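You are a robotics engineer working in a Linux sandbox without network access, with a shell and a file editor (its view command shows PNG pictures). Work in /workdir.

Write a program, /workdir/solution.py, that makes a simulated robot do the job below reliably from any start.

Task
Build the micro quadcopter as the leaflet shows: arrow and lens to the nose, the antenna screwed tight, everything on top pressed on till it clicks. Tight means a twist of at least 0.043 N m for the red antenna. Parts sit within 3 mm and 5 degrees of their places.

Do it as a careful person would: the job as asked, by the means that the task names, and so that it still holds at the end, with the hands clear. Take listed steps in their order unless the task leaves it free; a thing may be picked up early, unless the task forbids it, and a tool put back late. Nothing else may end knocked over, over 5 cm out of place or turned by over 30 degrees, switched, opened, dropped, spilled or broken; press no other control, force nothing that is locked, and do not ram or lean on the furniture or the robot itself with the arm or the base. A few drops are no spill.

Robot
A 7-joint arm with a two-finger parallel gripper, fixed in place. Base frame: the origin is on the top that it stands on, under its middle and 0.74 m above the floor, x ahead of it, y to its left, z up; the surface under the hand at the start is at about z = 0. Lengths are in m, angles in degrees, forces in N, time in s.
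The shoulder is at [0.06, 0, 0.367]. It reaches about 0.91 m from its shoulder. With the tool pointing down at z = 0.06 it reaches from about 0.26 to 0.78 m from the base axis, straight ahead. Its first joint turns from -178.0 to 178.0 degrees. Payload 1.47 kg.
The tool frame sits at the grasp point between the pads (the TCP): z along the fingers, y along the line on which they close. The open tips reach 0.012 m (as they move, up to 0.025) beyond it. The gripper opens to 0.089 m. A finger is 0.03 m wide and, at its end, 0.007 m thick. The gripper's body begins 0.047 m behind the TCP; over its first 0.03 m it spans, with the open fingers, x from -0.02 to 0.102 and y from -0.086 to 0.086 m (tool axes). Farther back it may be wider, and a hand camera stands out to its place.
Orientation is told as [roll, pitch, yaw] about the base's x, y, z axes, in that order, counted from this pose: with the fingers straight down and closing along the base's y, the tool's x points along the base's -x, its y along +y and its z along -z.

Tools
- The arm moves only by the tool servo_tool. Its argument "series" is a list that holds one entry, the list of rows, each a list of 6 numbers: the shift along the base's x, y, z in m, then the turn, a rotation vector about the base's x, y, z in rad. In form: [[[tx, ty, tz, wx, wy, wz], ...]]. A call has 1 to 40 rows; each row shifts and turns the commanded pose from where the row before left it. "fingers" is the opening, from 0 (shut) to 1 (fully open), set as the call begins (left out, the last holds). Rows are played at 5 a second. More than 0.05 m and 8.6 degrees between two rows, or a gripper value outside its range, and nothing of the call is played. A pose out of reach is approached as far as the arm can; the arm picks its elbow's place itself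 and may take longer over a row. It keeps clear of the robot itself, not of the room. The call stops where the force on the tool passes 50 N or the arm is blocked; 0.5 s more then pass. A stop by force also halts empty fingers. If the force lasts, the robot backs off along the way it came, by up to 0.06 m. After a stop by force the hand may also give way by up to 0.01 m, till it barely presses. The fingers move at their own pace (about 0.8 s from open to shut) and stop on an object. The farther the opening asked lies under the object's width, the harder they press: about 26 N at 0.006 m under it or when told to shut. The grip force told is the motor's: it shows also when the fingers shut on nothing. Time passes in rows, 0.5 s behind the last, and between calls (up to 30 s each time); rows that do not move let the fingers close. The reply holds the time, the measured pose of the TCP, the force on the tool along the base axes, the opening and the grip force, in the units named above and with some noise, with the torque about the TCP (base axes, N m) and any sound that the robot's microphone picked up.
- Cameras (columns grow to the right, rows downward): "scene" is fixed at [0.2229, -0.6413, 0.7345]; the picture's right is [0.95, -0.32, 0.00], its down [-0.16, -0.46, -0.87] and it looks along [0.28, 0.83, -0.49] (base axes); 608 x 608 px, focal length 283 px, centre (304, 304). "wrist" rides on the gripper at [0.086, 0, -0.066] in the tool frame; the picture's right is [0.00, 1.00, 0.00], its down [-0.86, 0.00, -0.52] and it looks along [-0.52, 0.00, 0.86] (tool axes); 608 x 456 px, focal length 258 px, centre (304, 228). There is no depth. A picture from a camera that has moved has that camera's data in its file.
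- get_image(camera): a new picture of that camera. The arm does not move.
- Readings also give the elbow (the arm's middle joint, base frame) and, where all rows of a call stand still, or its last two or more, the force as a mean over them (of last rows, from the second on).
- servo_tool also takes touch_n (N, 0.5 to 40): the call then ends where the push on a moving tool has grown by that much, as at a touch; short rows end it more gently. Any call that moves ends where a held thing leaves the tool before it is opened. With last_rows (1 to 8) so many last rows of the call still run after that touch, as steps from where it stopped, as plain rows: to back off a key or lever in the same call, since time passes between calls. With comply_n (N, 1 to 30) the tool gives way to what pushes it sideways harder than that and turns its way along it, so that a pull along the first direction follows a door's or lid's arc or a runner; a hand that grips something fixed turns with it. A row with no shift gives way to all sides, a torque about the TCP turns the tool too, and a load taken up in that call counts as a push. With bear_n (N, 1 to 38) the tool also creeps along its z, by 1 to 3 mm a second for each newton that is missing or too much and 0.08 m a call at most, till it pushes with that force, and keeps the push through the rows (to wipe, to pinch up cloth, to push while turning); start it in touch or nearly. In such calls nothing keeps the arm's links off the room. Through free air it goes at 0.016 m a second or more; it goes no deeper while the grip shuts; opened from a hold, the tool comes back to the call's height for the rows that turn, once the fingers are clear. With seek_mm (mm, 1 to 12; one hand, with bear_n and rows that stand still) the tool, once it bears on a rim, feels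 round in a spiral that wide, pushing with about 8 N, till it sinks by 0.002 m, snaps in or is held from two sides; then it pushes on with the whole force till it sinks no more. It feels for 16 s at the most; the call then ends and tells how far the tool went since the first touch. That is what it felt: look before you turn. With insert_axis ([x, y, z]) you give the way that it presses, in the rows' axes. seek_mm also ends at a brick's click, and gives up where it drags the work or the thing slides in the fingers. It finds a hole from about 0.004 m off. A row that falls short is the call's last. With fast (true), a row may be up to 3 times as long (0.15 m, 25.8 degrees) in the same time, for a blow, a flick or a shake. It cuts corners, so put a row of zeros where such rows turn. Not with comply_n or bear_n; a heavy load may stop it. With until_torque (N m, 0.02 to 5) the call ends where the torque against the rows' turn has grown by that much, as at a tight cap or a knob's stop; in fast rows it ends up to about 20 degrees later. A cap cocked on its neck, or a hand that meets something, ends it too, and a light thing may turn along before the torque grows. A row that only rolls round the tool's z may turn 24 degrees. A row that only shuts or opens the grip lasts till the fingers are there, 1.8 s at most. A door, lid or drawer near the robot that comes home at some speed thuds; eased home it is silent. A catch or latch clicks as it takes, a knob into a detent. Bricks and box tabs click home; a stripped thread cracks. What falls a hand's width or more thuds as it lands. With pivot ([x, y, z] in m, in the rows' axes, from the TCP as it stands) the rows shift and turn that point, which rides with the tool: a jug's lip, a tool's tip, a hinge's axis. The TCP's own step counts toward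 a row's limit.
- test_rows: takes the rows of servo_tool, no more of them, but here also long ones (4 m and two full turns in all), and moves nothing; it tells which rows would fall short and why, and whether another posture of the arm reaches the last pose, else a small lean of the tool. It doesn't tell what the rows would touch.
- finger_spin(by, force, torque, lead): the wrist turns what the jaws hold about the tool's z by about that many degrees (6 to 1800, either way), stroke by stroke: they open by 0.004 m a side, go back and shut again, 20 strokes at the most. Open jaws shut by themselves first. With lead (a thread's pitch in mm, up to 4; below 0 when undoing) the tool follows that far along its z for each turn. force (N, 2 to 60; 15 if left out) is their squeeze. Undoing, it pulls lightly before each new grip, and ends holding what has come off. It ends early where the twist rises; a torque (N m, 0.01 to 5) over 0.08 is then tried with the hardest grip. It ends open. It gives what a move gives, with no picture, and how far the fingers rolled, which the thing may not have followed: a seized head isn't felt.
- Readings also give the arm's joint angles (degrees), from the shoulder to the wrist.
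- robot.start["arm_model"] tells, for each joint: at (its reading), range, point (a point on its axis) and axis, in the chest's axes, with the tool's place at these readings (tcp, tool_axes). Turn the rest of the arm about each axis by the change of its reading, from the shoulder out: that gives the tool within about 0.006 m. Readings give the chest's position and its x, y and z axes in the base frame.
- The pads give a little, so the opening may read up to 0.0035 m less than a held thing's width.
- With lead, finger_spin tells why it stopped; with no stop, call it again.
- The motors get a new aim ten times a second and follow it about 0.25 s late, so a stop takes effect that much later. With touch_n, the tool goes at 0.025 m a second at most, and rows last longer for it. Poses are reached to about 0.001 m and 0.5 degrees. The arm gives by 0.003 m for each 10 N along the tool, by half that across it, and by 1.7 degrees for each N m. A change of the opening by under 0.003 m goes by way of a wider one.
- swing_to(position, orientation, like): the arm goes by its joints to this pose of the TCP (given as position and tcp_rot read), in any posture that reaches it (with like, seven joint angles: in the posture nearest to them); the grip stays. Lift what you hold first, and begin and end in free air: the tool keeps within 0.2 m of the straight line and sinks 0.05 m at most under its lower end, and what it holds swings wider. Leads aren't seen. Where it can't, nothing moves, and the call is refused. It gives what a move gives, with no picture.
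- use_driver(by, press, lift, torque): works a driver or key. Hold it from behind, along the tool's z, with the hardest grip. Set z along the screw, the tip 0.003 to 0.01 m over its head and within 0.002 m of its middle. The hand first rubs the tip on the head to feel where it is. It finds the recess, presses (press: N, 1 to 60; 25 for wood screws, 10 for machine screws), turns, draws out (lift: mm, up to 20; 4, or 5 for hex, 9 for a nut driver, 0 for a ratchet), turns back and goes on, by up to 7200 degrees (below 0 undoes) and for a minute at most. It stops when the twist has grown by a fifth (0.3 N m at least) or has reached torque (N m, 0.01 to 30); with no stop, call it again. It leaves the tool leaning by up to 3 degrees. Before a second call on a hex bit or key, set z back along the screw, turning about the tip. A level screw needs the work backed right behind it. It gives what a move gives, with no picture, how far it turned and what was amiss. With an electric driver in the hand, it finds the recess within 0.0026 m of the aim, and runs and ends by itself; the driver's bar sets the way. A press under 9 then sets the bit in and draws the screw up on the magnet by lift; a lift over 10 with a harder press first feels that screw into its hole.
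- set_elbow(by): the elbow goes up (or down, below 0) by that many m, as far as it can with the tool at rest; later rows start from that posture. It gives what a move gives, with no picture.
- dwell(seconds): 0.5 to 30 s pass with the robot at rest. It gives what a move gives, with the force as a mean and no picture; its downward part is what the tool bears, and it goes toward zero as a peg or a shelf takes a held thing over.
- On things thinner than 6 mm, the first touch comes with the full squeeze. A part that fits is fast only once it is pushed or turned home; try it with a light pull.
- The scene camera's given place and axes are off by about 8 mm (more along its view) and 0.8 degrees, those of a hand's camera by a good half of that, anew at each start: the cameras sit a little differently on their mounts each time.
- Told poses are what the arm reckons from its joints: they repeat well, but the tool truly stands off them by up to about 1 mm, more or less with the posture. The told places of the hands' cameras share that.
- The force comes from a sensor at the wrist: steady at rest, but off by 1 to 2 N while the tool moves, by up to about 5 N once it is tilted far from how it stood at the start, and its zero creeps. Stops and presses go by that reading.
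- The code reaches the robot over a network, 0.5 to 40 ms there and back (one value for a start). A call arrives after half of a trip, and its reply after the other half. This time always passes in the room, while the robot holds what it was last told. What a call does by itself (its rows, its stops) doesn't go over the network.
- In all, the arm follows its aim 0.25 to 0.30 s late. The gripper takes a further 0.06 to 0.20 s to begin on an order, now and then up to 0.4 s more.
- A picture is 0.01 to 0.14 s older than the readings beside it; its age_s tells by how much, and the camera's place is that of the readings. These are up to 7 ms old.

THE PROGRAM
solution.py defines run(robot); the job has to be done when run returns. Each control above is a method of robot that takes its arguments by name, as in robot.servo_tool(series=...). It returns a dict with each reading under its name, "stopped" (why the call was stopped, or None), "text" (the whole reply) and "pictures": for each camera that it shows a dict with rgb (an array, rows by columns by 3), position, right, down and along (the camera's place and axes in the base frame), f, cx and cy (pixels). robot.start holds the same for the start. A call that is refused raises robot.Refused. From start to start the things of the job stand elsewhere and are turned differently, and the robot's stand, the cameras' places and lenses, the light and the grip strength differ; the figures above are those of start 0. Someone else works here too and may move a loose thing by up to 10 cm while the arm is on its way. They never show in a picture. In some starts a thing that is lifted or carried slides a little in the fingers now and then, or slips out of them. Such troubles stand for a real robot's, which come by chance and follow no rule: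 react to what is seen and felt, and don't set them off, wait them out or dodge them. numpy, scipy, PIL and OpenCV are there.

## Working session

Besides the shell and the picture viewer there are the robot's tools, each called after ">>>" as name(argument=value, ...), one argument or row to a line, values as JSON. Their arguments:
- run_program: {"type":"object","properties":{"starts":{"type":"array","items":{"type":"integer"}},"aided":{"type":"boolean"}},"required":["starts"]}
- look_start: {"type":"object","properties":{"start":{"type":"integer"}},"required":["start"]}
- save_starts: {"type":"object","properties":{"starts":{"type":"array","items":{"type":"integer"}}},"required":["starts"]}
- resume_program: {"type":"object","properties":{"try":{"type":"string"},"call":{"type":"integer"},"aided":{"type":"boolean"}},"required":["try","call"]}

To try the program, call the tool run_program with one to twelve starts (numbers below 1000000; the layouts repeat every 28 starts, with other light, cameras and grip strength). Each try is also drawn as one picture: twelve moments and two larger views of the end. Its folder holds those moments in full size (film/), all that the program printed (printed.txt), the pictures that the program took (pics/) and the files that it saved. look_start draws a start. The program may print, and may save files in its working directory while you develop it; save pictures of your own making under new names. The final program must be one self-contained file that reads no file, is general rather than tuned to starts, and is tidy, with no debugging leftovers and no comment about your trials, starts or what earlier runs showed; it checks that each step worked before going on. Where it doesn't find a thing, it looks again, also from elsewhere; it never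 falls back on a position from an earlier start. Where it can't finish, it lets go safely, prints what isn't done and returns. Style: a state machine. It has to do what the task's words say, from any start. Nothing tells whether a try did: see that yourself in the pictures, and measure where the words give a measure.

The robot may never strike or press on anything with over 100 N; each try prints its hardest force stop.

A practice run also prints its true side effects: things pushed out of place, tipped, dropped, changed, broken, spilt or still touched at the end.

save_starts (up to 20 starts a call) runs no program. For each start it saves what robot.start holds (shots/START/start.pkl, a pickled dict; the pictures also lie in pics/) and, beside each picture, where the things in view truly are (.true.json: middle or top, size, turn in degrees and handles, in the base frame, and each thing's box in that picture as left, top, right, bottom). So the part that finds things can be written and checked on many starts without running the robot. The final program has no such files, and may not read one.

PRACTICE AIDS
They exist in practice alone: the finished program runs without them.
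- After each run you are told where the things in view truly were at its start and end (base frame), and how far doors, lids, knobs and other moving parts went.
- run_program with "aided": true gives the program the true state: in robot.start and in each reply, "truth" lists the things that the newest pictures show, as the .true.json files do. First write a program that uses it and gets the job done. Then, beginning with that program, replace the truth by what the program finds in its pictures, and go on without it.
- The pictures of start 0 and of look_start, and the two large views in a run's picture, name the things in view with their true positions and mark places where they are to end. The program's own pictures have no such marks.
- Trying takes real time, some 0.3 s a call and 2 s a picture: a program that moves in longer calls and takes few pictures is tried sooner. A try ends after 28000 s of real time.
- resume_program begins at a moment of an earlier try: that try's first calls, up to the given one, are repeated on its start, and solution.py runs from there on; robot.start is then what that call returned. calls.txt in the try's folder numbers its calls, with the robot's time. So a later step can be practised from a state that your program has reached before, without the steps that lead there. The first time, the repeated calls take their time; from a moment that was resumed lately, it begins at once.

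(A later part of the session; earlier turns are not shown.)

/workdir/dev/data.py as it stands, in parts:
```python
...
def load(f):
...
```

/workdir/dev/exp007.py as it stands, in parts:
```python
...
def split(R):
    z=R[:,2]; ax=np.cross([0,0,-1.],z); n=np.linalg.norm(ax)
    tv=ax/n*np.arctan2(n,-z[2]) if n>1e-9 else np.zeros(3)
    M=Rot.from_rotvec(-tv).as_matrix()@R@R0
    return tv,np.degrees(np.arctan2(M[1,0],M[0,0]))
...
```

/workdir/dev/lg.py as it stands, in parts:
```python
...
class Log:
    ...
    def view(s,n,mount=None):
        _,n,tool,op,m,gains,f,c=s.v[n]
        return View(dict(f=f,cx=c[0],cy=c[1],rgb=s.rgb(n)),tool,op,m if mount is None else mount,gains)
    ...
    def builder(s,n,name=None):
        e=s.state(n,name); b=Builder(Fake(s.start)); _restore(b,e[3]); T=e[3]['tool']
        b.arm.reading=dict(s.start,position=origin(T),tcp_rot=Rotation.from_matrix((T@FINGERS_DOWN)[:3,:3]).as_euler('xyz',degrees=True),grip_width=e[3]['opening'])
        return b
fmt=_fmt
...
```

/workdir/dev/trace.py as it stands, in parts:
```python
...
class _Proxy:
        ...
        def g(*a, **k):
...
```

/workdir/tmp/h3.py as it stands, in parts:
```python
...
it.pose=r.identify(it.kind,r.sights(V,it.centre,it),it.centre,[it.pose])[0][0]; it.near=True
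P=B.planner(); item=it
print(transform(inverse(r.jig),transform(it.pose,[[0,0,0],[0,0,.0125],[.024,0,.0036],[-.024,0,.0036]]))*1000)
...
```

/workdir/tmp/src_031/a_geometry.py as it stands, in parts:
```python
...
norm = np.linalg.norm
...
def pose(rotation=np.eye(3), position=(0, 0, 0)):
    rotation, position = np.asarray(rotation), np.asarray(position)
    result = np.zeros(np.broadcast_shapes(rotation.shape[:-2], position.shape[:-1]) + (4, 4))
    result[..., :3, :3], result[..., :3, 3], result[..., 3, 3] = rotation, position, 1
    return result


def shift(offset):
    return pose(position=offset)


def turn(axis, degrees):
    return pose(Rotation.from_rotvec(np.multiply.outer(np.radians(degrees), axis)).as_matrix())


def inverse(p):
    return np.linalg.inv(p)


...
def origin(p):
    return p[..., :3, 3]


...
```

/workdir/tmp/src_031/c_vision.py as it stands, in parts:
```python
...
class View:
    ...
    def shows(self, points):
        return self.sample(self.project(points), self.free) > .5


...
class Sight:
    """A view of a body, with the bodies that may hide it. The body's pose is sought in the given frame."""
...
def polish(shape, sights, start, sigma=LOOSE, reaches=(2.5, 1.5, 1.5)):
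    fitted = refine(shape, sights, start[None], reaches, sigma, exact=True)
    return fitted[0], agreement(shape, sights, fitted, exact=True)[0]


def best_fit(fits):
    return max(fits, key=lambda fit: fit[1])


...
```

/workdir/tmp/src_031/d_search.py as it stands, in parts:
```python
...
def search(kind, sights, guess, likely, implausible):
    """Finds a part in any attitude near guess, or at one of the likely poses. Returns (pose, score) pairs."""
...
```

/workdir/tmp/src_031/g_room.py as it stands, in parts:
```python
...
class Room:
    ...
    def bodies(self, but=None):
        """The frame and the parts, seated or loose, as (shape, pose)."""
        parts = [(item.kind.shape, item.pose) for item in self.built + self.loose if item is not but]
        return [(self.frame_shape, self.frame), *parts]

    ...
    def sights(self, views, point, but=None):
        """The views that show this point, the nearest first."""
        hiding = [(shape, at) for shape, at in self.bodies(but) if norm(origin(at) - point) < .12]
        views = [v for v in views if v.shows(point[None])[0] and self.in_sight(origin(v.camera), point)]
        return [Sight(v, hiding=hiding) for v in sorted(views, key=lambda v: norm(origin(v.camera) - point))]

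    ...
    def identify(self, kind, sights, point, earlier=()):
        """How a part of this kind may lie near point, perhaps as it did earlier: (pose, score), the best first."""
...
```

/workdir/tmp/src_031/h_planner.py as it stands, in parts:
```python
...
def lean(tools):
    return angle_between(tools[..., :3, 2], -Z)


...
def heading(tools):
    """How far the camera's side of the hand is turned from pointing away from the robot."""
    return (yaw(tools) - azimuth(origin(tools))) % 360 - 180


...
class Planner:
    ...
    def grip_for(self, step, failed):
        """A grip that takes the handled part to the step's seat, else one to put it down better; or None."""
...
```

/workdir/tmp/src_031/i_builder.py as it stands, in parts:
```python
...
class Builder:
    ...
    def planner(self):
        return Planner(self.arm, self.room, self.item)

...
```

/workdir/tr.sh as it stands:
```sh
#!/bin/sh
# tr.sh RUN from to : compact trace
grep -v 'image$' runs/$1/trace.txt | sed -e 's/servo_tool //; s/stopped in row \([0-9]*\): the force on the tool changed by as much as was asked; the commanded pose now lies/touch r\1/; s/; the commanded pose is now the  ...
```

```bash
cd /workdir && ls runs/031_start77 runs/031_start77/film; cat dev/trace.py; cat dev/sum.py
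```

```text
runs/031_start77:
calls.txt
film
film.png
log.pkl
pics
printed.txt
solution.py
trace.txt

runs/031_start77/film:
00_0s.png
01_26s.png
02_66s.png
03_89s.png
04_119s.png
05_155s.png
06_207s.png
07_256s.png
08_397s.png
09_498s.png
10_627s.png
11_769s.png


# ---- development trace
import pickle, time, traceback
RESUME = None
MOST_TRIES = 12
class _Proxy:
    def __init__(s, robot, out, n=0):
        s._r, s._out, s.n, s.start, s.Refused, s.clock = robot, out, n, robot.start, robot.Refused, 0
    def __getattr__(s, name):
        f = getattr(s._r, name)
        def call(**kw):
            s.n += 1
            try:
                r = f(**kw)
            except s._r.Refused as e:
                s._out(f'  #{s.n} {name} REFUSED {e}'); raise
            s.clock = r.get('clock', s.clock)
            if name == 'test_rows':
                if r.get('would fall short'): s._out(f"  #{s.n} test_rows {str(r.get('would fall short'))[:200]}")
            elif name == 'get_image':
                s._out(f'  #{s.n} image' + (f" HEARD {r['heard']}" if r.get('heard') else ''))
            else:
                rows = len(kw['series'][0]) if 'series' in kw else ''
                opts = {k: (round(v, 3) if isinstance(v, float) else v) for k, v in kw.items() if k not in ('series', 'position', 'orientation', 'like')}
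                s._out(f"  #{s.n} t={s.clock} {name} {rows} {opts} p={r['position']} rot={r['tcp_rot']} F={r['force']} w={r['grip_width']} g={r['finger_force']} j={[round(a) for a in r['joint angles']]}"
                       + (f" STOP {r['stopped']}" if r.get('stopped') else '') + (f" HEARD {r['heard']}" if r.get('heard') else ''))
            return r
        return call
def _fmt(p):
    return f"({p[0,3]*1e3:.1f},{p[1,3]*1e3:.1f},{p[2,3]*1e3:.1f}) tilt {angle_between(p[:3,2],Z):.1f} yaw {np.degrees(np.arctan2(p[1,0],p[0,0])):.1f}"
def _snap(b):
    r = b.room; it = lambda i: (i.kind.name, i.pose.copy(), i.score, i.near, i.trouble)
    return dict(mount=b.arm.mount, told=b.arm.told_mount, gains=b.arm.gains, tool=b.arm.tool, opening=b.arm.opening, hold=b.hold, failed=list(b.failed), tries=b.tries, surveys=b.surveys,
                plan=b.plan and dict(b.plan.__dict__), snaps=(b.snaps, b.arm.snaps, list(b.arm.pops), b.tight, b.lost_catches), joints=b.arm.reading['joint angles'], steps=[leaflet_steps().index(s) for s in b.steps],
                room=r and dict(frame=r.frame, jig=r.jig, leaflet=r.leaflet, built=[it(i) for i in r.built], loose=[it(i) for i in r.loose], dismissed=[it(i) for i in r.dismissed]),
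                item=r.loose.index(b.item) if r and b.item in r.loose else None)
def _restore(b, s):
    ALL = leaflet_steps(); kinds = {st.kind.name: st.kind for st in ALL}; it = lambda t: Item(kinds[t[0]], *t[1:])
    b.arm.mount, b.arm.told_mount, b.arm.gains = s['mount'], s['told'], s['gains']
    b.hold, b.failed, b.tries, b.surveys = s['hold'], s['failed'], s['tries'], s['surveys']
    if 'snaps' in s:
        b.snaps, b.arm.snaps, b.arm.pops, b.tight, b.lost_catches = s['snaps']; b.steps = [ALL[i] for i in s['steps']]
    b.plan = s['plan'] and Grip(**{'held': s['plan']['tool'], 'lift': s['plan']['way'], **s['plan']})
    if s['room']:
        q = s['room']; b.room = r = Room(q['frame']); r.jig, r.leaflet = q['jig'], q['leaflet']
        if isinstance(q['built'], int):
            r.built = [Item(st.kind, r.frame @ st.seat) for st in ALL[:q['built']]]; b.steps = ALL[q['built']:]
            b.snaps = b.arm.snaps = sum(i.kind.joint is Joint.CATCH for i in r.built)
        else:
            r.built = [it(t) for t in q['built']]
        r.loose, r.dismissed = [it(t) for t in q['loose']], [it(t) for t in q['dismissed']]
        b.item = None if s['item'] is None else r.loose[s['item']]
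def run(robot):
    tf, lf = open('trace.txt', 'w'), open('log.pkl', 'wb')
    def out(s): tf.write(s + '\n'); tf.flush()
    def log(*a): pickle.dump(a, lf); lf.flush()
    px = _Proxy(robot, out, RESUME[1] if RESUME else 0)
    if RESUME:
        px.start = {**RESUME[3], **{k: v for k, v in robot.start.items() if k not in ('pictures', 'arm_model')}}
        px.start['pictures'] = RESUME[3]['pictures']
    start0 = RESUME[3] if RESUME else {k: ({c: {a: b for a, b in p.items() if a != 'rgb'} for c, p in v.items()} if k == 'pictures' else v) for k, v in robot.start.items()}
    log('start', start0)
    if RESUME:
        now, px.start = px.start, start0
    b = Builder(px)
    if RESUME:
        b.arm.reading = now; b.arm.aim = b.arm.tool; _restore(b, RESUME[2])
    def wrap(cls, name, before=None, after=None):
        f = getattr(cls, name)
        def g(*a, **k):
            t = time.process_time()
            if before: before(*a, **k)
            try:
                r = f(*a, **k)
            except Setback as e:
                out(f'  !! {name}: {e}'); raise
            if after: after(r, time.process_time() - t, *a, **k)
            return r
        setattr(cls, name, g)
    for st in State:
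        n = st.name.lower()
        def before(s, n=n):
            out(f"== {n} #{px.n} t={px.clock} tries={s.tries} built={len(s.room.built) if s.room else 0} " + (f'{s.item.kind.name} {_fmt(s.item.pose)} score {s.item.score:.2f}' if s.item else ''))
            log('state', n, px.n, _snap(s))
        wrap(Builder, n, before)
    wrap(Builder, 'straighten', before=lambda s: out(f"  !! straighten {s.arm.reading['joint angles']} vs {s.arm.kinematics.solve(s.arm.tool[None])[0][0].round()}"))
    wrap(Builder, 'press', after=lambda r, t, s, seat, most: out(f'  pressed clicked={s.clicked} height {s.height_over(seat)*1e3:.1f}'))
    wrap(Arm, 'look', after=lambda v, t, s: log('view', px.n, v.tool, v.opening, v.mount, s.gains, v.focal, v.centre))
    seen = []
    def discovered(r, t, s, v):
        new = [i for i in s.room.loose if i not in seen]; seen.extend(new)
        if new or t > .1: out(f'  discover {t:.1f}s missing {len(s.steps) - len(s.room.loose)} frame {_fmt(s.room.frame)}' + ''.join(f'\n     {i.kind.name} {_fmt(i.pose)} {i.score:.2f}' for i in new))
    wrap(Builder, 'discover', after=discovered)
    wrap(Room, 'follow_frame', after=lambda r, t, s, v: out(f'  follow_frame {t:.1f}s {_fmt(s.frame)}'))
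    wrap(Builder, 'measure_hold', after=lambda r, t, s, v: (out(f'  hold moved {r[0]*1e3:.2f} turned {r[1]:.1f} score {agreement(s.item.kind.shape,[Sight(v,in_hand=True,frame=v.tool)],s.hold[None],True)[0]:.2f} part {_fmt(s.arm.tool@s.hold)}'), log('hold', px.n, s.item.kind.name, s.hold)))
    wrap(Builder, 'measure_frame', after=lambda r, t, s, v: out(f'  frame {_fmt(s.room.frame)}'))
    wrap(Planner, 'grip_for', after=lambda r, t, s, *a: out(f'  grip_for {t:.1f}s ' + (f'direct={r.direct} w={r.width*1e3:.1f} open={r.opening*1e3:.1f} lean={lean(s.handled.pose@r.tool):.0f} slant={lean(r.tool):.0f} heading={heading(s.handled.pose@r.tool):.0f} at={(origin(r.tool)*1e3).round(1)}' if r else 'None')))
    wrap(Room, 'confirm', after=lambda r, t, s, item, *a: out(f'  confirm {r} {_fmt(item.pose)}'))
    def seat_fit(r, t, s, item, views, clicked):
        sights = [Sight(view, hiding=s.bodies(but=item)) for view in views]
        fitted, score = polish(item.kind.shape, sights, item.pose, (.0005, .0005, .003, .02, .02, .05), (4, 3, 2, 1.5))
        out(f'  on_seat {r} clicked={clicked} score {score:.2f} off {_fmt(inverse(item.pose)@fitted)}')
    wrap(Room, 'on_seat', after=seat_fit)
    try:
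        if RESUME:
            first = State[RESUME[0].upper()]
            state = first
            while state is not State.FINISH and b.tries <= MOST_TRIES:
                try:
                    state = getattr(b, state.name.lower())()
                except (Setback, b.robot.Refused) as trouble:
                    print(f'{state.name}: {trouble}')
                    state = b.recover(trouble)
                if len(RESUME) > 4 and len(b.room.built) >= RESUME[4]: break
            b.finish()
        else:
            b.run()
    except Exception:
        out(traceback.format_exc()); raise
    finally:
        print(f'clock {px.clock} calls {px.n} cpu {time.process_time():.0f} rss {__import__("resource").getrusage(0).ru_maxrss//1024}')
import sys,glob,re
for d in sorted(glob.glob(f'/workdir/runs/{sys.argv[1]}*'),key=lambda d:int(d.split('start')[-1])):
    t=open(d+'/trace.txt').read().split('\n'); st=''; out=[]
    for l in t:
        if l.startswith('=='):
            m=re.match(r'== (\w+) #(\d+) t=(\S+) tries=(\d+) built=(\d+) ?([a-z ]*)',l); st=f'{m[1]}#{m[2]} {m[6].strip()}'
            if m[1] in ('survey','refasten','set_down','find_fallen'): out.append('  '+st+f' tries={m[4]}')
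        elif '!!' in l and not re.match(r'  !! (measure_hold)',l): out.append('  '+st+' '+l.strip()[:130])
        elif 'HEARD' in l and not l.endswith('HEARD snap'): out.append('  '+st+' '+l.split()[0]+' '+l[l.index('HEARD'):])
        elif 'REFUSED' in l or 'set_elbow' in l or 'Traceback' in l: out.append('  '+st+' '+(l.strip()[:60]+' '+l[l.find('j='):] if 'j=' in l else l.strip()[:200]))
    j=' '.join(t); print(d.split('/')[-1],'snaps',j.count('snap'),'pops',len(re.findall(r'HEARD[^#=]*pop',j)),'maxF',max([max(abs(float(x)) for x in f.split(',')) for f in re.findall(r'F=\[([^\]]*)\]',j)]),'last',st); print('\n'.join(out))
```

```bash
cd /workdir && for r in 75 77 78 93; do echo $r; grep -A1 -E '^== check' runs/031_start$r/trace.txt | grep -E 'duct' | cut -c1-140 >/dev/null; grep -E '^== check|on_seat' runs/031_start$r/trace.txt | paste - - | grep -E 'duct|prop' | sed 's/t=[0-9.]* tries=[0-9]* //' | cut -c1-190; done
```

```text
75
== check #229 built=5 duct (376.4,237.6,38.2) tilt 0.3 yaw -0.3 score 0.73	  on_seat True clicked=True score 0.65 off (-0.2,-0.3,0.8) tilt 0.3 yaw 0.4
== check #257 built=6 duct (375.7,321.5,37.9) tilt 0.2 yaw 120.2 score 0.77	  on_seat True clicked=True score 0.71 off (-0.1,0.1,0.7) tilt 0.1 yaw 0.2
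== check #289 built=7 duct (475.3,237.1,38.1) tilt 0.2 yaw -0.1 score 0.78	  on_seat True clicked=True score 0.75 off (-0.2,-0.2,1.2) tilt 0.6 yaw 0.8
== check #321 built=8 duct (475.7,321.2,38.2) tilt 0.3 yaw 0.1 score 0.73	  on_seat True clicked=True score 0.74 off (0.2,-0.3,0.8) tilt 0.3 yaw 3.6
== check #346 built=9 orange propeller (375.3,237.4,51.6) tilt 0.2 yaw 0.3 score 0.75	  on_seat True clicked=True score 0.62 off (0.1,-0.2,0.7) tilt 0.6 yaw -2.0
== check #373 built=10 green propeller (375.1,321.5,51.0) tilt 0.2 yaw 180.0 score 0.82	  on_seat True clicked=True score 0.71 off (-0.2,0.0,0.8) tilt 0.3 yaw 0.3
== check #399 built=11 green propeller (475.2,237.2,51.3) tilt 0.2 yaw -0.1 score 0.80	  on_seat True clicked=True score 0.70 off (0.1,-0.1,-0.5) tilt 0.6 yaw 0.4
== check #425 built=12 orange propeller (475.1,321.8,51.3) tilt 0.1 yaw 179.7 score 0.86	  on_seat True clicked=True score 0.68 off (0.0,-0.4,0.8) tilt 0.5 yaw 0.4
77
== check #294 built=5 duct (425.2,238.0,38.2) tilt 0.1 yaw -0.3 score 0.76	  on_seat True clicked=True score 0.84 off (-0.1,0.2,1.0) tilt 0.1 yaw -0.1
== check #325 built=6 duct (425.3,321.2,38.1) tilt 0.3 yaw -0.0 score 0.77	  on_seat True clicked=True score 0.83 off (-0.1,0.2,1.2) tilt 0.4 yaw 0.4
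== check #357 built=7 duct (525.8,237.4,38.2) tilt 0.1 yaw 0.1 score 0.80	  on_seat True clicked=True score 0.77 off (-0.1,-0.2,1.1) tilt 0.4 yaw 0.0
== check #381 built=8 duct (526.0,321.8,38.4) tilt 0.1 yaw 120.1 score 0.67	  on_seat True clicked=True score 0.80 off (0.0,-0.2,1.0) tilt 0.2 yaw 0.8
== check #408 built=9 orange propeller (425.6,237.3,51.5) tilt 0.1 yaw 179.9 score 0.78	  on_seat True clicked=True score 0.66 off (0.1,0.1,1.6) tilt 0.2 yaw 0.7
== check #437 built=10 green propeller (425.2,321.7,51.0) tilt 0.1 yaw -0.3 score 0.82	  on_seat True clicked=True score 0.80 off (0.0,0.3,0.1) tilt 0.3 yaw -0.2
== check #462 built=11 green propeller (525.6,237.3,51.7) tilt 0.1 yaw 179.7 score 0.87	  on_seat True clicked=True score 0.76 off (-0.1,-0.4,0.1) tilt 0.3 yaw -0.3
== check #488 built=12 orange propeller (526.0,321.7,51.9) tilt 0.2 yaw -179.9 score 0.82	  on_seat True clicked=True score 0.84 off (-0.2,-0.2,1.0) tilt 0.3 yaw 0.2
78
== check #262 built=5 duct (425.2,187.3,38.1) tilt 0.0 yaw -120.0 score 0.66	  on_seat True clicked=True score 0.63 off (0.1,-0.1,1.2) tilt 0.3 yaw 1.5
== check #294 built=6 duct (424.5,271.2,37.6) tilt 0.1 yaw -119.7 score 0.68	  on_seat True clicked=True score 0.81 off (0.1,-0.3,0.8) tilt 0.1 yaw 0.1
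== check #325 built=7 duct (524.5,187.5,37.8) tilt 0.3 yaw -120.4 score 0.59	  on_seat True clicked=True score 0.81 off (0.2,0.1,1.0) tilt 0.2 yaw 0.1
== check #355 built=8 duct (525.2,271.6,38.0) tilt 0.3 yaw -0.1 score 0.63	  on_seat True clicked=True score 0.80 off (0.4,-0.5,0.8) tilt 0.2 yaw 2.6
== check #383 built=9 orange propeller (424.2,187.6,51.1) tilt 0.2 yaw -0.1 score 0.82	  on_seat True clicked=True score 0.70 off (-0.0,-0.3,0.9) tilt 0.4 yaw 0.2
== check #408 built=10 green propeller (424.6,271.7,52.0) tilt 0.3 yaw -179.9 score 0.78	  on_seat True clicked=True score 0.73 off (0.0,0.3,0.6) tilt 0.2 yaw 0.2
== check #436 built=11 green propeller (524.3,187.6,51.2) tilt 0.2 yaw 179.7 score 0.72	  on_seat True clicked=True score 0.68 off (-0.1,0.1,-0.1) tilt 0.5 yaw -0.1
== check #492 built=12 orange propeller (524.5,271.8,51.2) tilt 0.4 yaw 179.9 score 0.81	  on_seat True clicked=True score 0.69 off (-0.1,-0.1,0.3) tilt 0.5 yaw 0.1
93
== check #236 built=5 duct (375.0,237.4,38.2) tilt 0.1 yaw 120.1 score 0.72	  on_seat True clicked=True score 0.78 off (-0.7,0.8,0.6) tilt 0.5 yaw -0.3
== check #272 built=6 duct (375.5,321.4,38.4) tilt 0.1 yaw 0.1 score 0.80	  on_seat True clicked=True score 0.78 off (-0.1,0.4,0.6) tilt 0.2 yaw 0.4
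== check #296 built=7 duct (475.6,237.5,39.0) tilt 0.3 yaw 0.1 score 0.73	  on_seat True clicked=True score 0.67 off (-0.1,0.4,1.0) tilt 0.4 yaw 0.4
== check #324 built=8 duct (475.1,321.9,38.0) tilt 0.4 yaw 0.2 score 0.62	  on_seat True clicked=True score 0.83 off (-0.1,0.1,1.0) tilt 0.1 yaw 1.5
== check #352 built=9 orange propeller (375.8,237.7,51.5) tilt 0.2 yaw 180.0 score 0.70	  on_seat True clicked=True score 0.74 off (0.0,-0.0,1.0) tilt 0.4 yaw 0.2
== check #378 built=10 green propeller (375.2,322.0,51.1) tilt 0.2 yaw 179.9 score 0.85	  on_seat True clicked=True score 0.71 off (0.0,0.1,0.3) tilt 0.6 yaw -0.2
== check #426 built=11 green propeller (478.7,238.4,51.8) tilt 0.0 yaw 0.1 score 0.74	  on_seat True clicked=True score 0.69 off (0.1,0.1,0.7) tilt 0.2 yaw 5.3
== check #452 built=12 orange propeller (475.8,322.2,52.3) tilt 0.1 yaw -0.1 score 0.81	  on_seat True clicked=True score 0.71 off (0.2,0.2,1.4) tilt 0.2 yaw 0.0
```

```bash
cd /workdir && for a in "031_start75 290 322" "031_start78 326 356" ; do echo "---- $a"; ./tr.sh $a 150 | grep -v set_elbow | sed 's/ j=.*\]//' ; done
cat > tmp/h4.py <<'E'
import sys; sys.path.insert(0,'/workdir/dev')
from lg import *
for name in sys.argv[1:]:
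    L=Log(name); out=[]
    chk=[e for e in L.states if e[1]=='check']
    last=L.builder(L.states[-1][2]); r=last.room
    for d in [i for i in r.built if i.kind.rim]:
        row=[]
        first=[e[2] for e in chk if e[3]['item'] is not None and e[3]['room']['loose'][e[3]['item']][0]=='duct' and norm(origin(e[3]['room']['loose'][e[3]['item']][1])-origin(d.pose))<.01][-1]
        for n in L.v:
            if n<=first: continue
            v=L.view(n)
            if norm(origin(v.camera)-d.centre)>.2 or v.shows(d.cloud).mean()<.6: continue
            B=L.builder(n-1); dd=min((i for i in B.room.built+B.room.loose),key=lambda i:norm(i.centre-d.centre)+(i.kind is not d.kind))
            S=[Sight(v,hiding=B.room.bodies(but=dd))]
            fits=[polish(d.kind.shape,S,d.pose@turn(Z,a),(.0005,.0005,.002,.01,.01,.3),(3,2,1.5,1.5)) for a in (-10,-5,0,5,10)]
            p,s=best_fit(fits); q=inverse(d.pose)@p
            row.append('%d:%.0f(%.2f)'%(n,np.degrees(np.arctan2(q[1,0],q[0,0])),s))
        print(name,fmt(inverse(r.frame)@d.pose),' '.join(row[:9]))
E
python tmp/h4.py 031_start75 031_start77 031_start78
```

```text
---- 031_start75 290 322
== choose #290 t=517.9 tries=0 built=8 
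== inspect #290 t=517.9 tries=0 built=8 duct (272.5,171.8,18.6) tilt 0.1 yaw -46.8 score 0.80
  #292 t=522.3 18 {fingers: 1.0} p=[0.298,0.1797,0.111] rot=[19.8,3.1,120.7] F=[0.2,0.3,0.8] w=0.0888 g=0.1
  #295 t=529.5 32 {fingers: 1.0} p=[0.2882,0.2004,0.1094] rot=[-19.9,2.1,-45.3] F=[-0.1,0.5,0.8] w=0.0888 g=0.2
  #298 t=535.1 19 {fingers: 1.0} p=[0.303,0.1962,0.1065] rot=[-2.0,-19.7,-134.5] F=[0.2,0.5,0.8] w=0.0888 g=0.1
  #301 t=542.7 26 {fingers: 1.0} p=[0.2861,0.1892,0.1128] rot=[-8.7,18.4,13.4] F=[0.0,0.2,0.5] w=0.0888 g=0.0
== grip #302 t=542.7 tries=0 built=8 duct (272.6,171.6,18.0) tilt 0.0 yaw 30.0 score 0.73
  grip_for 0.5s direct=True w=58.0 open=74.0 lean=10 slant=10 heading=6 at=[ 2.2  0.6 29. ]
  #303 t=546.8 1 {fingers: 0.832} p=[0.2861,0.1893,0.1128] rot=[-8.7,18.4,13.3] F=[0.1,0.1,0.7] w=0.074 g=0.2
  #305 t=552.7 25 p=[0.2749,0.1725,0.0866] rot=[-0.1,-10.2,-135.0] F=[-0.1,0.3,0.8] w=0.074 g=0.0
  confirm True (272.5,171.6,18.0) tilt 0.0 yaw 29.9
  #308 t=555.3 8 {touch_n: 4} p=[0.2752,0.1722,0.0473] rot=[-0.1,-10.2,-134.9] F=[-0.2,0.0,0.9] w=0.074 g=0.0
  #309 t=556.1 1 {touch_n: 4} p=[0.2739,0.1731,0.0473] rot=[0.0,-10.2,-134.9] F=[-0.1,0.0,0.9] w=0.074 g=0.1
  #310 t=558.0 1 {fingers: 0.0} p=[0.2742,0.173,0.047] rot=[0.1,-10.1,-135.3] F=[-0.2,0.2,0.9] w=0.0577 g=27.8
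  #311 t=559.4 4 p=[0.2738,0.1729,0.0868] rot=[0.1,-10.1,-135.3] F=[0.3,0.2,0.6] w=0.0577 g=27.8
  hold moved 0.91 turned 0.4 score 0.79 part (272.4,171.4,58.7) tilt 0.4 yaw 30.0
== seat #312 t=559.4 tries=0 built=8 duct (272.5,171.6,18.0) tilt 0.0 yaw 29.9 score 0.73
  #314 t=563.0 13 p=[0.4786,0.3225,0.0975] rot=[0.4,-10.3,-165.1] F=[-0.3,0.2,1.2] w=0.057 g=25.6
  hold moved 0.14 turned 1.5 score 0.80 part (476.6,321.7,69.5) tilt 0.3 yaw 1.7
  frame (425.8,279.4,26.0) tilt 0.0 yaw 0.1
  #316 t=564.6 3 {touch_n: 3} p=[0.4781,0.3224,0.0878] rot=[0.4,-10.4,-166.7] F=[-0.1,0.0,0.7] w=0.057 g=25.8
  #317 t=569.4 21 {touch_n: 3} p=[0.4782,0.3218,0.0674] rot=[0.4,-10.4,-166.7] F=[-0.1,0.0,0.6] w=0.057 g=26.2
  #318 t=570.1 1 p=[0.4783,0.322,0.0671] rot=[0.4,-10.4,-166.7] F=[-0.1,0.1,2.2] w=0.057 g=26.2
  #319 t=570.9 1 p=[0.4778,0.322,0.0662] rot=[0.4,-10.3,-166.7] F=[-1.0,-0.4,1.8] w=0.057 g=25.5 HEARD snap
  pressed clicked=True height 1.2
  #320 t=572.4 1 {fingers: 0.731} p=[0.4779,0.322,0.0661] rot=[0.4,-10.3,-166.7] F=[-0.2,0.2,1.1] w=0.0648 g=0.1
  #321 t=574.0 5 p=[0.4778,0.3224,0.1057] rot=[0.4,-10.3,-166.7] F=[-0.4,-0.1,0.4] w=0.0648 g=0.0
== check #321 t=574.0 tries=0 built=8 duct (475.7,321.2,38.2) tilt 0.3 yaw 0.1 score 0.73
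  on_seat True clicked=True score 0.74 off (0.2,-0.3,0.8) tilt 0.3 yaw 3.6
== choose #322 t=574.0 tries=0 built=9 
== inspect #322 t=574.0 tries=0 built=9 orange propeller (537.2,127.6,9.2) tilt 34.6 yaw -99.8 score 0.88
---- 031_start78 326 356
== choose #326 t=568.7 tries=0 built=8 
== inspect #326 t=568.7 tries=0 built=8 duct (281.1,50.5,0.0) tilt 0.0 yaw -86.7 score 0.65
  #328 t=573.1 16 {fingers: 1.0} p=[0.3073,0.0539,0.0787] rot=[-19.9,0.8,-75.2] F=[-0.1,0.0,-0.2] w=0.0887 g=0.0
  #331 t=580.2 32 {fingers: 1.0} p=[0.3042,0.0566,0.0802] rot=[19.4,4.5,90.7] F=[-0.3,0.5,-0.6] w=0.0887 g=0.1
  #334 t=585.8 19 {fingers: 1.0} p=[0.3044,0.0536,0.0809] rot=[4.6,-19.6,179.3] F=[0.1,0.2,-0.5] w=0.0887 g=0.0
  #337 t=593.7 28 {fingers: 1.0} p=[0.3069,0.0564,0.0797] rot=[-9.6,17.7,-16.3] F=[0.1,0.2,-0.4] w=0.0887 g=0.0
== grip #338 t=593.7 tries=0 built=8 duct (281.8,50.7,0.0) tilt 0.0 yaw 32.9 score 0.63
  grip_for 0.5s direct=True w=58.0 open=69.0 lean=20 slant=20 heading=35 at=[-1.1 -0.3 30.5]
  #339 t=597.5 1 {fingers: 0.776} p=[0.307,0.0565,0.0798] rot=[-9.6,17.7,-16.4] F=[0.0,0.3,-0.5] w=0.0688 g=0.1
  #342 t=603.4 22 p=[0.2804,0.0504,0.0699] rot=[0.1,-20.1,-132.2] F=[-0.1,0.5,-0.5] w=0.0688 g=0.2
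  confirm True (281.7,50.6,0.0) tilt 0.0 yaw 32.6
  #345 t=606.1 8 {touch_n: 4} p=[0.2811,0.05,0.0303] rot=[0.1,-20.1,-132.1] F=[0.0,0.3,-0.6] w=0.0688 g=0.0
  #346 t=607.8 1 {fingers: 0.0} p=[0.2809,0.0501,0.0302] rot=[0.1,-20.1,-132.5] F=[0.1,0.3,-0.5] w=0.0576 g=27.6
  #347 t=609.6 5 p=[0.2805,0.0504,0.0703] rot=[0.1,-20.1,-132.5] F=[-0.3,0.3,-0.7] w=0.0576 g=27.7
  hold moved 0.88 turned 2.1 score 0.68 part (281.5,51.4,40.8) tilt 0.2 yaw 34.8
== seat #348 t=609.6 tries=0 built=8 duct (281.7,50.6,0.0) tilt 0.0 yaw 32.6 score 0.63
  #350 t=614.6 19 p=[0.5226,0.2712,0.0996] rot=[0.1,-20.1,-167.1] F=[-0.5,0.2,-0.3] w=0.0569 g=26.5
  hold moved 0.19 turned 0.9 score 0.81 part (524.0,271.5,70.3) tilt 0.3 yaw 1.1
  frame (474.3,229.7,26.0) tilt 0.0 yaw 0.0
  #352 t=616.2 3 {touch_n: 3} p=[0.5227,0.2715,0.0894] rot=[0.1,-20.3,-168.4] F=[-0.2,0.2,-0.5] w=0.0569 g=26.7
  #353 t=621.1 22 {touch_n: 3} p=[0.5237,0.2714,0.0673] rot=[0.2,-20.1,-168.3] F=[2.4,0.9,-0.4] w=0.0569 g=26.2 HEARD snap
  pressed clicked=True height 1.0
  #354 t=622.5 1 {fingers: 0.731} p=[0.5222,0.2714,0.0674] rot=[0.2,-20.1,-168.4] F=[-0.4,0.3,-0.5] w=0.0652 g=0.0
  #355 t=623.9 4 p=[0.522,0.2718,0.107] rot=[0.2,-20.0,-168.4] F=[-0.2,0.2,-0.6] w=0.0652 g=0.1
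== check #355 t=623.9 tries=0 built=8 duct (525.2,271.6,38.0) tilt 0.3 yaw -0.1 score 0.63
  on_seat True clicked=True score 0.80 off (0.4,-0.5,0.8) tilt 0.2 yaw 2.6
== choose #356 t=623.9 tries=0 built=9 
== inspect #356 t=623.9 tries=0 built=9 orange propeller (690.8,241.4,18.1) tilt 0.0 yaw 130.3 score 0.79
031_start75 (-50.0,-42.0,11.0) tilt 0.0 yaw -0.0 230:0(0.65) 244:-6(0.78) 249:-5(0.76) 252:0(0.79) 258:0(0.77) 293:-1(0.78) 340:-1(0.67) 347:-0(0.75) 366:9(0.66)
031_start75 (-50.0,42.0,11.0) tilt 0.0 yaw 120.0 258:0(0.71) 340:-1(0.37) 347:-15(0.85) 366:-3(0.57) 374:-1(0.70)
031_start75 (50.0,-42.0,11.0) tilt 0.0 yaw 0.0 290:2(0.76) 315:-18(0.78) 322:12(0.80) 366:1(0.78) 374:2(0.80) 377:2(0.74) 380:10(0.85) 392:2(0.62) 400:2(0.65)
031_start75 (50.0,42.0,11.0) tilt 0.0 yaw 0.0 322:-6(0.76) 358:8(0.80) 363:7(0.80) 366:7(0.79) 374:7(0.79) 392:1(0.79) 400:7(0.77) 418:-11(0.65) 426:7(0.64)
031_start77 (-50.0,-42.0,11.0) tilt 0.0 yaw 0.0 295:-0(0.84) 298:-0(0.83) 301:-0(0.83) 304:-0(0.82) 307:12(0.85) 312:-1(0.87) 317:-0(0.86) 320:1(0.83) 326:0(0.80)
031_start77 (-50.0,42.0,11.0) tilt 0.0 yaw 0.0 326:1(0.83) 401:1(0.87) 409:1(0.86) 429:1(0.59) 438:1(0.68) 481:-0(0.82) 489:1(0.80)
031_start77 (50.0,-42.0,11.0) tilt 0.0 yaw 0.0 358:0(0.77) 376:2(0.85) 382:10(0.86) 401:1(0.79) 413:0(0.83) 416:-1(0.84) 420:1(0.80) 426:7(0.80) 429:1(0.80)
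031_start77 (50.0,42.0,11.0) tilt 0.0 yaw 120.0 382:3(0.81) 401:4(0.85) 429:4(0.85) 438:4(0.83) 456:4(0.84) 463:4(0.81)
031_start78 (-50.0,-42.0,11.0) tilt 0.0 yaw -120.0 263:11(0.64) 269:9(0.79) 275:9(0.74) 288:9(0.86) 295:9(0.88) 307:9(0.78) 326:10(0.81) 376:10(0.59) 384:11(0.65)
031_start78 (-50.0,42.0,11.0) tilt 0.0 yaw -120.0 295:0(0.81) 376:-0(0.79) 384:0(0.77) 402:2(0.61) 409:-3(0.79) 467:10(0.75)
031_start78 (50.0,-42.0,11.0) tilt 0.0 yaw -120.0 326:0(0.81) 351:6(0.80) 356:9(0.82) 376:0(0.81) 384:-0(0.82) 413:-7(0.78) 429:7(0.62) 437:1(0.64) 464:1(0.82)
031_start78 (50.0,42.0,11.0) tilt 0.0 yaw -0.0 356:-7(0.83) 376:5(0.78) 384:5(0.80) 429:5(0.78) 437:4(0.78) 464:2(0.77) 467:5(0.78) 470:6(0.78) 477:6(0.78)
```

```bash
cd /workdir && ls shots/19 shots/19/pics; python - <<'E'
import json,glob
f=glob.glob('/workdir/shots/19/pics/*scene*.true.json')[0]
d=json.load(open(f)); print(type(d)); 
print(json.dumps(d)[:2500])
E
```

```text
shots/19:
pics
start.pkl

shots/19/pics:
000_scene.json
000_scene.png
000_scene.true.json
000_wrist.json
000_wrist.png
000_wrist.true.json
<class 'dict'>
{"time_s": 0.0, "things": [{"name": "green flight controller", "centre": [0.474, 0.129, 0.016], "size": [0.033, 0.033, 0.013], "yaw": 25.0, "tilt": 31, "foot_top_z": [-0.001, 0.034], "box": [285, 373, 306, 394]}, {"name": "blue camera", "centre": [0.683, 0.103, 0.01], "size": [0.019, 0.028, 0.019], "yaw": 60.0, "tilt": 0, "foot_top_z": [0.0, 0.019], "box": [380, 460, 397, 482]}, {"name": "yellow cover", "centre": [0.741, 0.38, 0.017], "size": [0.039, 0.063, 0.026], "yaw": -152.0, "tilt": 29, "foot_top_z": [-0.004, 0.038], "box": [507, 358, 533, 395]}, {"name": "slim purple battery", "centre": [0.525, 0.196, 0.028], "size": [0.017, 0.058, 0.019], "yaw": 16.0, "tilt": 0, "foot_top_z": [0.018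, 0.037], "box": [334, 354, 357, 388]}, {"name": "red antenna", "centre": [0.169, 0.331, 0.048], "size": [0.018, 0.018, 0.059], "yaw": 75.0, "tilt": 0, "foot_top_z": [0.018, 0.077], "box": [245, 220, 255, 247]}, {"name": "white duct", "centre": [0.185, 0.205, 0.029], "size": [0.058, 0.057, 0.022], "yaw": 0.0, "tilt": 0, "foot_top_z": [0.018, 0.04], "box": [194, 262, 226, 290]}, {"name": "white duct", "centre": [0.272, 0.172, 0.029], "size": [0.058, 0.057, 0.022], "yaw": -90.0, "tilt": 0, "foot_top_z": [0.018, 0.04], "box": [212, 291, 245, 322]}, {"name": "white duct", "centre": [0.296, 0.328, 0.029], "size": [0.058, 0.057, 0.022], "yaw": 96.0, "tilt": 0, "foot_top_z": [0.018, 0.04], "box": [281, 255, 312, 283]}, {"name": "white duct", "centre": [0.618, 0.373, 0.029], "size": [0.058, 0.057, 0.022], "yaw": -1.0, "tilt": 0, "foot_top_z": [0.018, 0.04], "box": [436, 321, 472, 355]}, {"name": "orange propeller", "centre": [0.249, 0.251, 0.025], "size": [0.049, 0.012, 0.013], "yaw": 98.0, "tilt": 0, "foot_top_z": [0.018, 0.031], "box": [243, 274, 260, 289]}, {"name": "orange propeller", "centre": [0.534, 0.126, 0.015], "size": [0.049, 0.012, 0.013], "yaw": 80.0, "tilt": 33, "foot_top_z": [-0.004, 0.033], "box": [312, 394, 334, 418]}, {"name": "green propeller", "centre": [0.556, 0.378, 0.025], "size": [0.049, 0.012, 0.013], "yaw": -76.0, "tilt": 0, "foot_top_z": [0.018, 0.031], "box": [418, 313, 430, 331]}, {"name": "green propeller", "centre": [0.375, 0.171, 0.025], "size": [0.049, 0.012, 0.013], "yaw": -143.0, "tilt": 0, "foot_top_z": [0.018, 0.031], "box": [255, 331, 283, 341]}, {"name": "carbon frame", "centre": [0.425, 0.28, 0.042], "size": [0.121, 0.116, 0.032], "yaw": 0.0, "tilt": 0, "foot_top_z": [0.026, 0.058], "box": [289, 277, 375, 343]}, {"name": "quadcopter leaflet
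```

```bash
cd /workdir && cat > tmp/h5.py <<'E'
import sys; sys.path.insert(0,'/workdir/dev')
from lg import *
import json,os
rows=[]
for d in sorted(glob.glob('/workdir/runs/031_*'))+sorted(glob.glob('/workdir/runs/02[2-7]_*')):
    name=d.split('/')[-1]; s=int(name.split('start')[1])%28
    try: L=Log(name); T=json.load(open(f'/workdir/shots/{s}/pics/000_scene.true.json'))['things']
    except Exception as e: continue
    tr=open(d+'/trace.txt').read().split('\n')
    for e in L.states:
        if e[1]!='seat' or e[3]['item'] is None: continue
        it=e[3]['room']['loose'][e[3]['item']]
        if it[0]!='duct': continue
        P=it[1]; c=origin(P@shift(.011*Z)); t=[x for x in T if 'duct' in x['name'] and norm(np.array(x['centre'])-c)<.004]
        if not t or t[0]['tilt']>3: continue
        y=(P@e[3]['plan']['tool'])[:3,1]; ang=(np.degrees(np.arctan2(y[1],y[0]))-t[0]['yaw'])%180
        mine=(np.degrees(np.arctan2(P[1,0],P[0,0]))-t[0]['yaw']+60)%120-60
        k=[i for i,l in enumerate(tr) if l.startswith(f'== seat #{e[2]} ')][0]
        w=[float(m[1]) for l in tr[k-4:k+6] for m in [re.search(r' w=([\d.]+) g=(\d\d)',l)] if m]
        rows.append((ang,mine,name,np.array(w)*1000))
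for r in sorted(rows,key=lambda r:r[0]): print('%.0f  err %.0f'%r[:2],r[2],r[3][:5])
E
python tmp/h5.py
```

```text
1  err 1 031_start79 [58.1 58.1 57.7 57.7]
15  err -0 022_start64 [56.8 56.8 56.8 56.8]
15  err 0 031_start78 [56.9 56.9 56.9 56.9]
15  err 0 022_start64 [56.8 56.8 56.8 56.8]
15  err 0 031_start83 [57.3 57.3 57.3 57.3]
15  err 0 031_start80 [56.8 56.8 56.8 56.8]
16  err 1 031_start84 [56.9 56.9 56.9 56.9]
16  err 1 022_start72 [57.2 57.2 57.2 57.2]
16  err 1 022_start73 [56.7 56.7 56.7 56.7]
30  err 0 031_start82 [57.6 57.6 57.6 57.6]
45  err -0 022_start74 [57.9 57.9 57.9 57.9]
45  err -0 031_start78 [57.6 57.6 56.9 56.9]
45  err -0 031_start76 [57.6 57.6 57.6 57.6 57.6]
45  err -0 031_start75 [57.7 57.7 57.  57. ]
45  err -0 031_start82 [57.6 57.6 57.6 57.6]
45  err -0 031_start75 [57.7 57.7 57.7 57.7]
45  err 0 022_start74 [57.6 57.6 57.6 57.6]
61  err 1 031_start79 [57.3 57.3 57.3 57.3]
75  err -0 031_start78 [58.3 58.3 57.2 57.2]
75  err -0 031_start80 [58. 58. 58. 58.]
75  err 0 022_start57 [58. 58. 58. 58.]
75  err 0 031_start93 [58. 58. 58. 58.]
76  err 1 031_start84 [58.3 58.3 58.3 58.3]
90  err -0 031_start78 [56.3 56.3 56.3 56.3]
90  err 0 031_start94 [56.3 56.3 56.3 56.3]
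90  err 0 022_start56 [56.4 56.4 56.4 56.4]
90  err 0 022_start66 [56.3 56.3 56.3 56.3]
90  err 0 022_start69 [56.3 56.3 56.3 56.3]
90  err 0 022_start61 [56.3 56.3 56.3 56.3 56.3]
90  err 0 031_start79 [56.6 56.6 56.6 56.6]
105  err 0 031_start75 [58.1 58.1 58.1 58.1]
105  err 0 031_start93 [58. 58. 58. 58. 58.]
105  err 0 022_start71 [58. 58. 58. 58.]
106  err 1 022_start72 [58.1 58.1 58.1 58.1 58.1]
106  err 1 022_start61 [58.1 58.1 58.1 58.1]
106  err 1 022_start73 [58.1 58.1 58.1 58.1]
120  err -0 031_start83 [57.3 57.3 57.3 57.3]
120  err -0 022_start62 [57.3 57.3 57.3 57.3]
120  err 0 022_start69 [57. 57. 57. 57.]
120  err 0 031_start76 [57.2 57.2 57.2 57.2]
121  err 1 031_start75 [57.3 57.3 57.3 57.3]
121  err 1 022_start72 [57.2 57.2 57.2 57.2]
121  err 1 031_start84 [57.1 57.1 56.4 56.4]
135  err -0 031_start77 [57.6 57.6  0.   0. ]
135  err -0 022_start60 [57.8 57.8 57.8 57.8]
135  err -0 031_start88 [57.8 57.8 57.8 57.8]
135  err 0 031_start84 [57.6 57.6 57.6 57.6]
135  err 0 022_start73 [57.5 57.5 57.5 57.5]
135  err 0 022_start56 [57.6 57.6 57.6 57.6]
135  err 0 022_start62 [57.6 57.6 56.3 56.3]
135  err 0 022_start57 [57.6 57.6 57.6 57.6]
135  err 0 022_start71 [57.6 57.6 57.6 57.6]
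136  err 1 022_start74 [57.9 57.9 57.9 57.9]
136  err 1 031_start76 [57.6 57.6 57.6 57.6]
136  err 1 022_start69 [57.7 57.7 57.7 57.7]
136  err 1 022_start72 [57.6 57.6 57.6 57.6]
136  err 1 022_start69 [57.7 57.7 57.7 57.7]
150  err -0 022_start64 [57.6 57.6 57.6 57.6]
150  err -0 031_start80 [57.6 57.6 57.6 57.6]
150  err -0 031_start83 [57.6 57.6 57.6 57.6]
150  err 0 031_start93 [57.7 57.7 57.7 57.7]
150  err 0 022_start66 [57.6 57.6 57.6 57.6]
150  err 0 031_start94 [57.6 57.6 57.6 57.6]
150  err 0 022_start73 [57.5 57.5 57.5 57.5]
150  err 0 022_start57 [58. 58. 58. 58.]
151  err 1 022_start66 [57.6 57.6 57.6 57.6]
151  err 1 022_start71 [58. 58. 58. 58.]
151  err 1 022_start62 [57.6 57.6 57.6 57.6]
151  err 1 022_start62 [57.9 57.9 57.6 57.6]
151  err 1 031_start88 [57.8 57.8 57.8 57.8]
151  err 1 031_start94 [57.9 57.9 57.9 57.9]
151  err 1 022_start60 [57.8 57.8 57.8 57.8]
165  err 0 031_start79 [56.9 56.9 56.9 56.9]
165  err 0 031_start77 [56.8 56.8 56.8 56.8]
165  err 0 022_start61 [56.8 56.8 56.8 56.8]
166  err 1 022_start64 [56.8 56.8 56.8 56.8]
166  err 1 022_start60 [56.8 56.8 56.8 56.8]
166  err 1 031_start93 [56.7 56.7 56.7 56.7]
166  err 1 031_start88 [56.8 56.8 56.8 56.8]
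```

```bash
cd /workdir && python - <<'E'
import json,glob
d=json.load(open('/workdir/shots/0/pics/000_scene.true.json'))
for t in d['things'][13:]: print(t)
E
cat > tmp/h6.py <<'E'
import sys; sys.path.insert(0,'/workdir/dev')
from lg import *
L=Log('031_start84')
B=L.builder(607,'inspect'); r=B.room; it=B.item
V=[L.view(n) for n in (571,574,610,629,635)]
it.pose=r.identify(it.kind,r.sights(V,it.centre,it),it.centre,[it.pose])[0][0]; it.near=True
L0=r.leaflet
for back in (.003,.006,.009,.012,.02):
    r.leaflet=L0@shift(back*Y)
    t=time.time(); g=B.planner().grip_for(B.step,[]); print(back,round(time.time()-t,1),g and (fmt(it.pose@g.tool),lean(it.pose@g.tool),heading(it.pose@g.tool),g.width,g.opening,g.way,g.lift,g.askew))
E
python tmp/h6.py
```

```text
{'name': 'grey wire reel', 'centre': [-0.015, 0.649, 0.377], 'size': [0.058, 0.058, 0.034], 'yaw': 180.0, 'tilt': 0, 'foot_top_z': [0.36, 0.394], 'box': [141, 243, 156, 255]}
{'name': 'quadcopter leaflet', 'centre': [0.403, 0.542, 0.133], 'size': [0.42, 0.193, 0.265], 'yaw': -2.0, 'tilt': 0, 'foot_top_z': [0.0, 0.265], 'box': [206, 261, 307, 339]}
{'name': 'carbon frame', 'centre': [0.375, 0.28, 0.042], 'size': [0.121, 0.116, 0.032], 'yaw': 0.0, 'tilt': 0, 'foot_top_z': [0.026, 0.058], 'box': [249, 335, 283, 358]}
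0.003 1.2 None
0.006 1.1 None
0.009 1.1 None
0.012 1.1 None
0.02 1.2 None
```

```bash
cd /workdir && sed -i 's/^P=B.planner(); item=it/r.leaflet=r.leaflet@shift(float(sys.argv[1])*Y); P=B.planner(); item=it/' tmp/h3.py && python tmp/h3.py .02 | grep ik; echo; python tmp/h3.py .2 | grep ik
```

```text
49 546 10 291 6 ik 6 reach 6 clear 0 worked 0 both 0
1 546 34 139 3 ik 0 reach 0 clear 1 worked 0 both 0
1 546 34 115 2 ik 0 reach 0 clear 2 worked 0 both 0
1 546 18 104 1 ik 0 reach 0 clear 1 worked 0 both 0
1 546 17 76 1 ik 0 reach 0 clear 1 worked 0 both 0
1 182 26 48 3 ik 0 reach 0 clear 2 worked 0 both 0
1 182 26 39 3 ik 0 reach 0 clear 2 worked 0 both 0
1 182 16 40 2 ik 0 reach 0 clear 1 worked 0 both 0
1 182 15 27 1 ik 0 reach 0 clear 1 worked 0 both 0

49 546 10 409 8 ik 6 reach 6 clear 0 worked 0 both 0
49 546 16 437 16 ik 16 reach 16 clear 14 worked 8 both 8
11 546 2 422 1 ik 0 reach 0 clear 0 worked 0 both 0
1 546 10 546 10 ik 0 reach 0 clear 10 worked 0 both 0
1 546 34 375 34 ik 12 reach 12 clear 27 worked 0 both 0
1 546 34 375 34 ik 12 reach 12 clear 29 worked 0 both 0
1 546 18 546 18 ik 0 reach 0 clear 18 worked 0 both 0
1 546 17 546 17 ik 8 reach 5 clear 17 worked 0 both 0
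1 182 12 182 12 ik 0 reach 0 clear 12 worked 0 both 0
1 182 26 124 26 ik 8 reach 8 clear 21 worked 0 both 0
1 182 26 124 26 ik 8 reach 8 clear 23 worked 0 both 0
1 182 16 182 16 ik 0 reach 0 clear 16 worked 0 both 0
1 182 15 182 15 ik 8 reach 5 clear 15 worked 0 both 0
```

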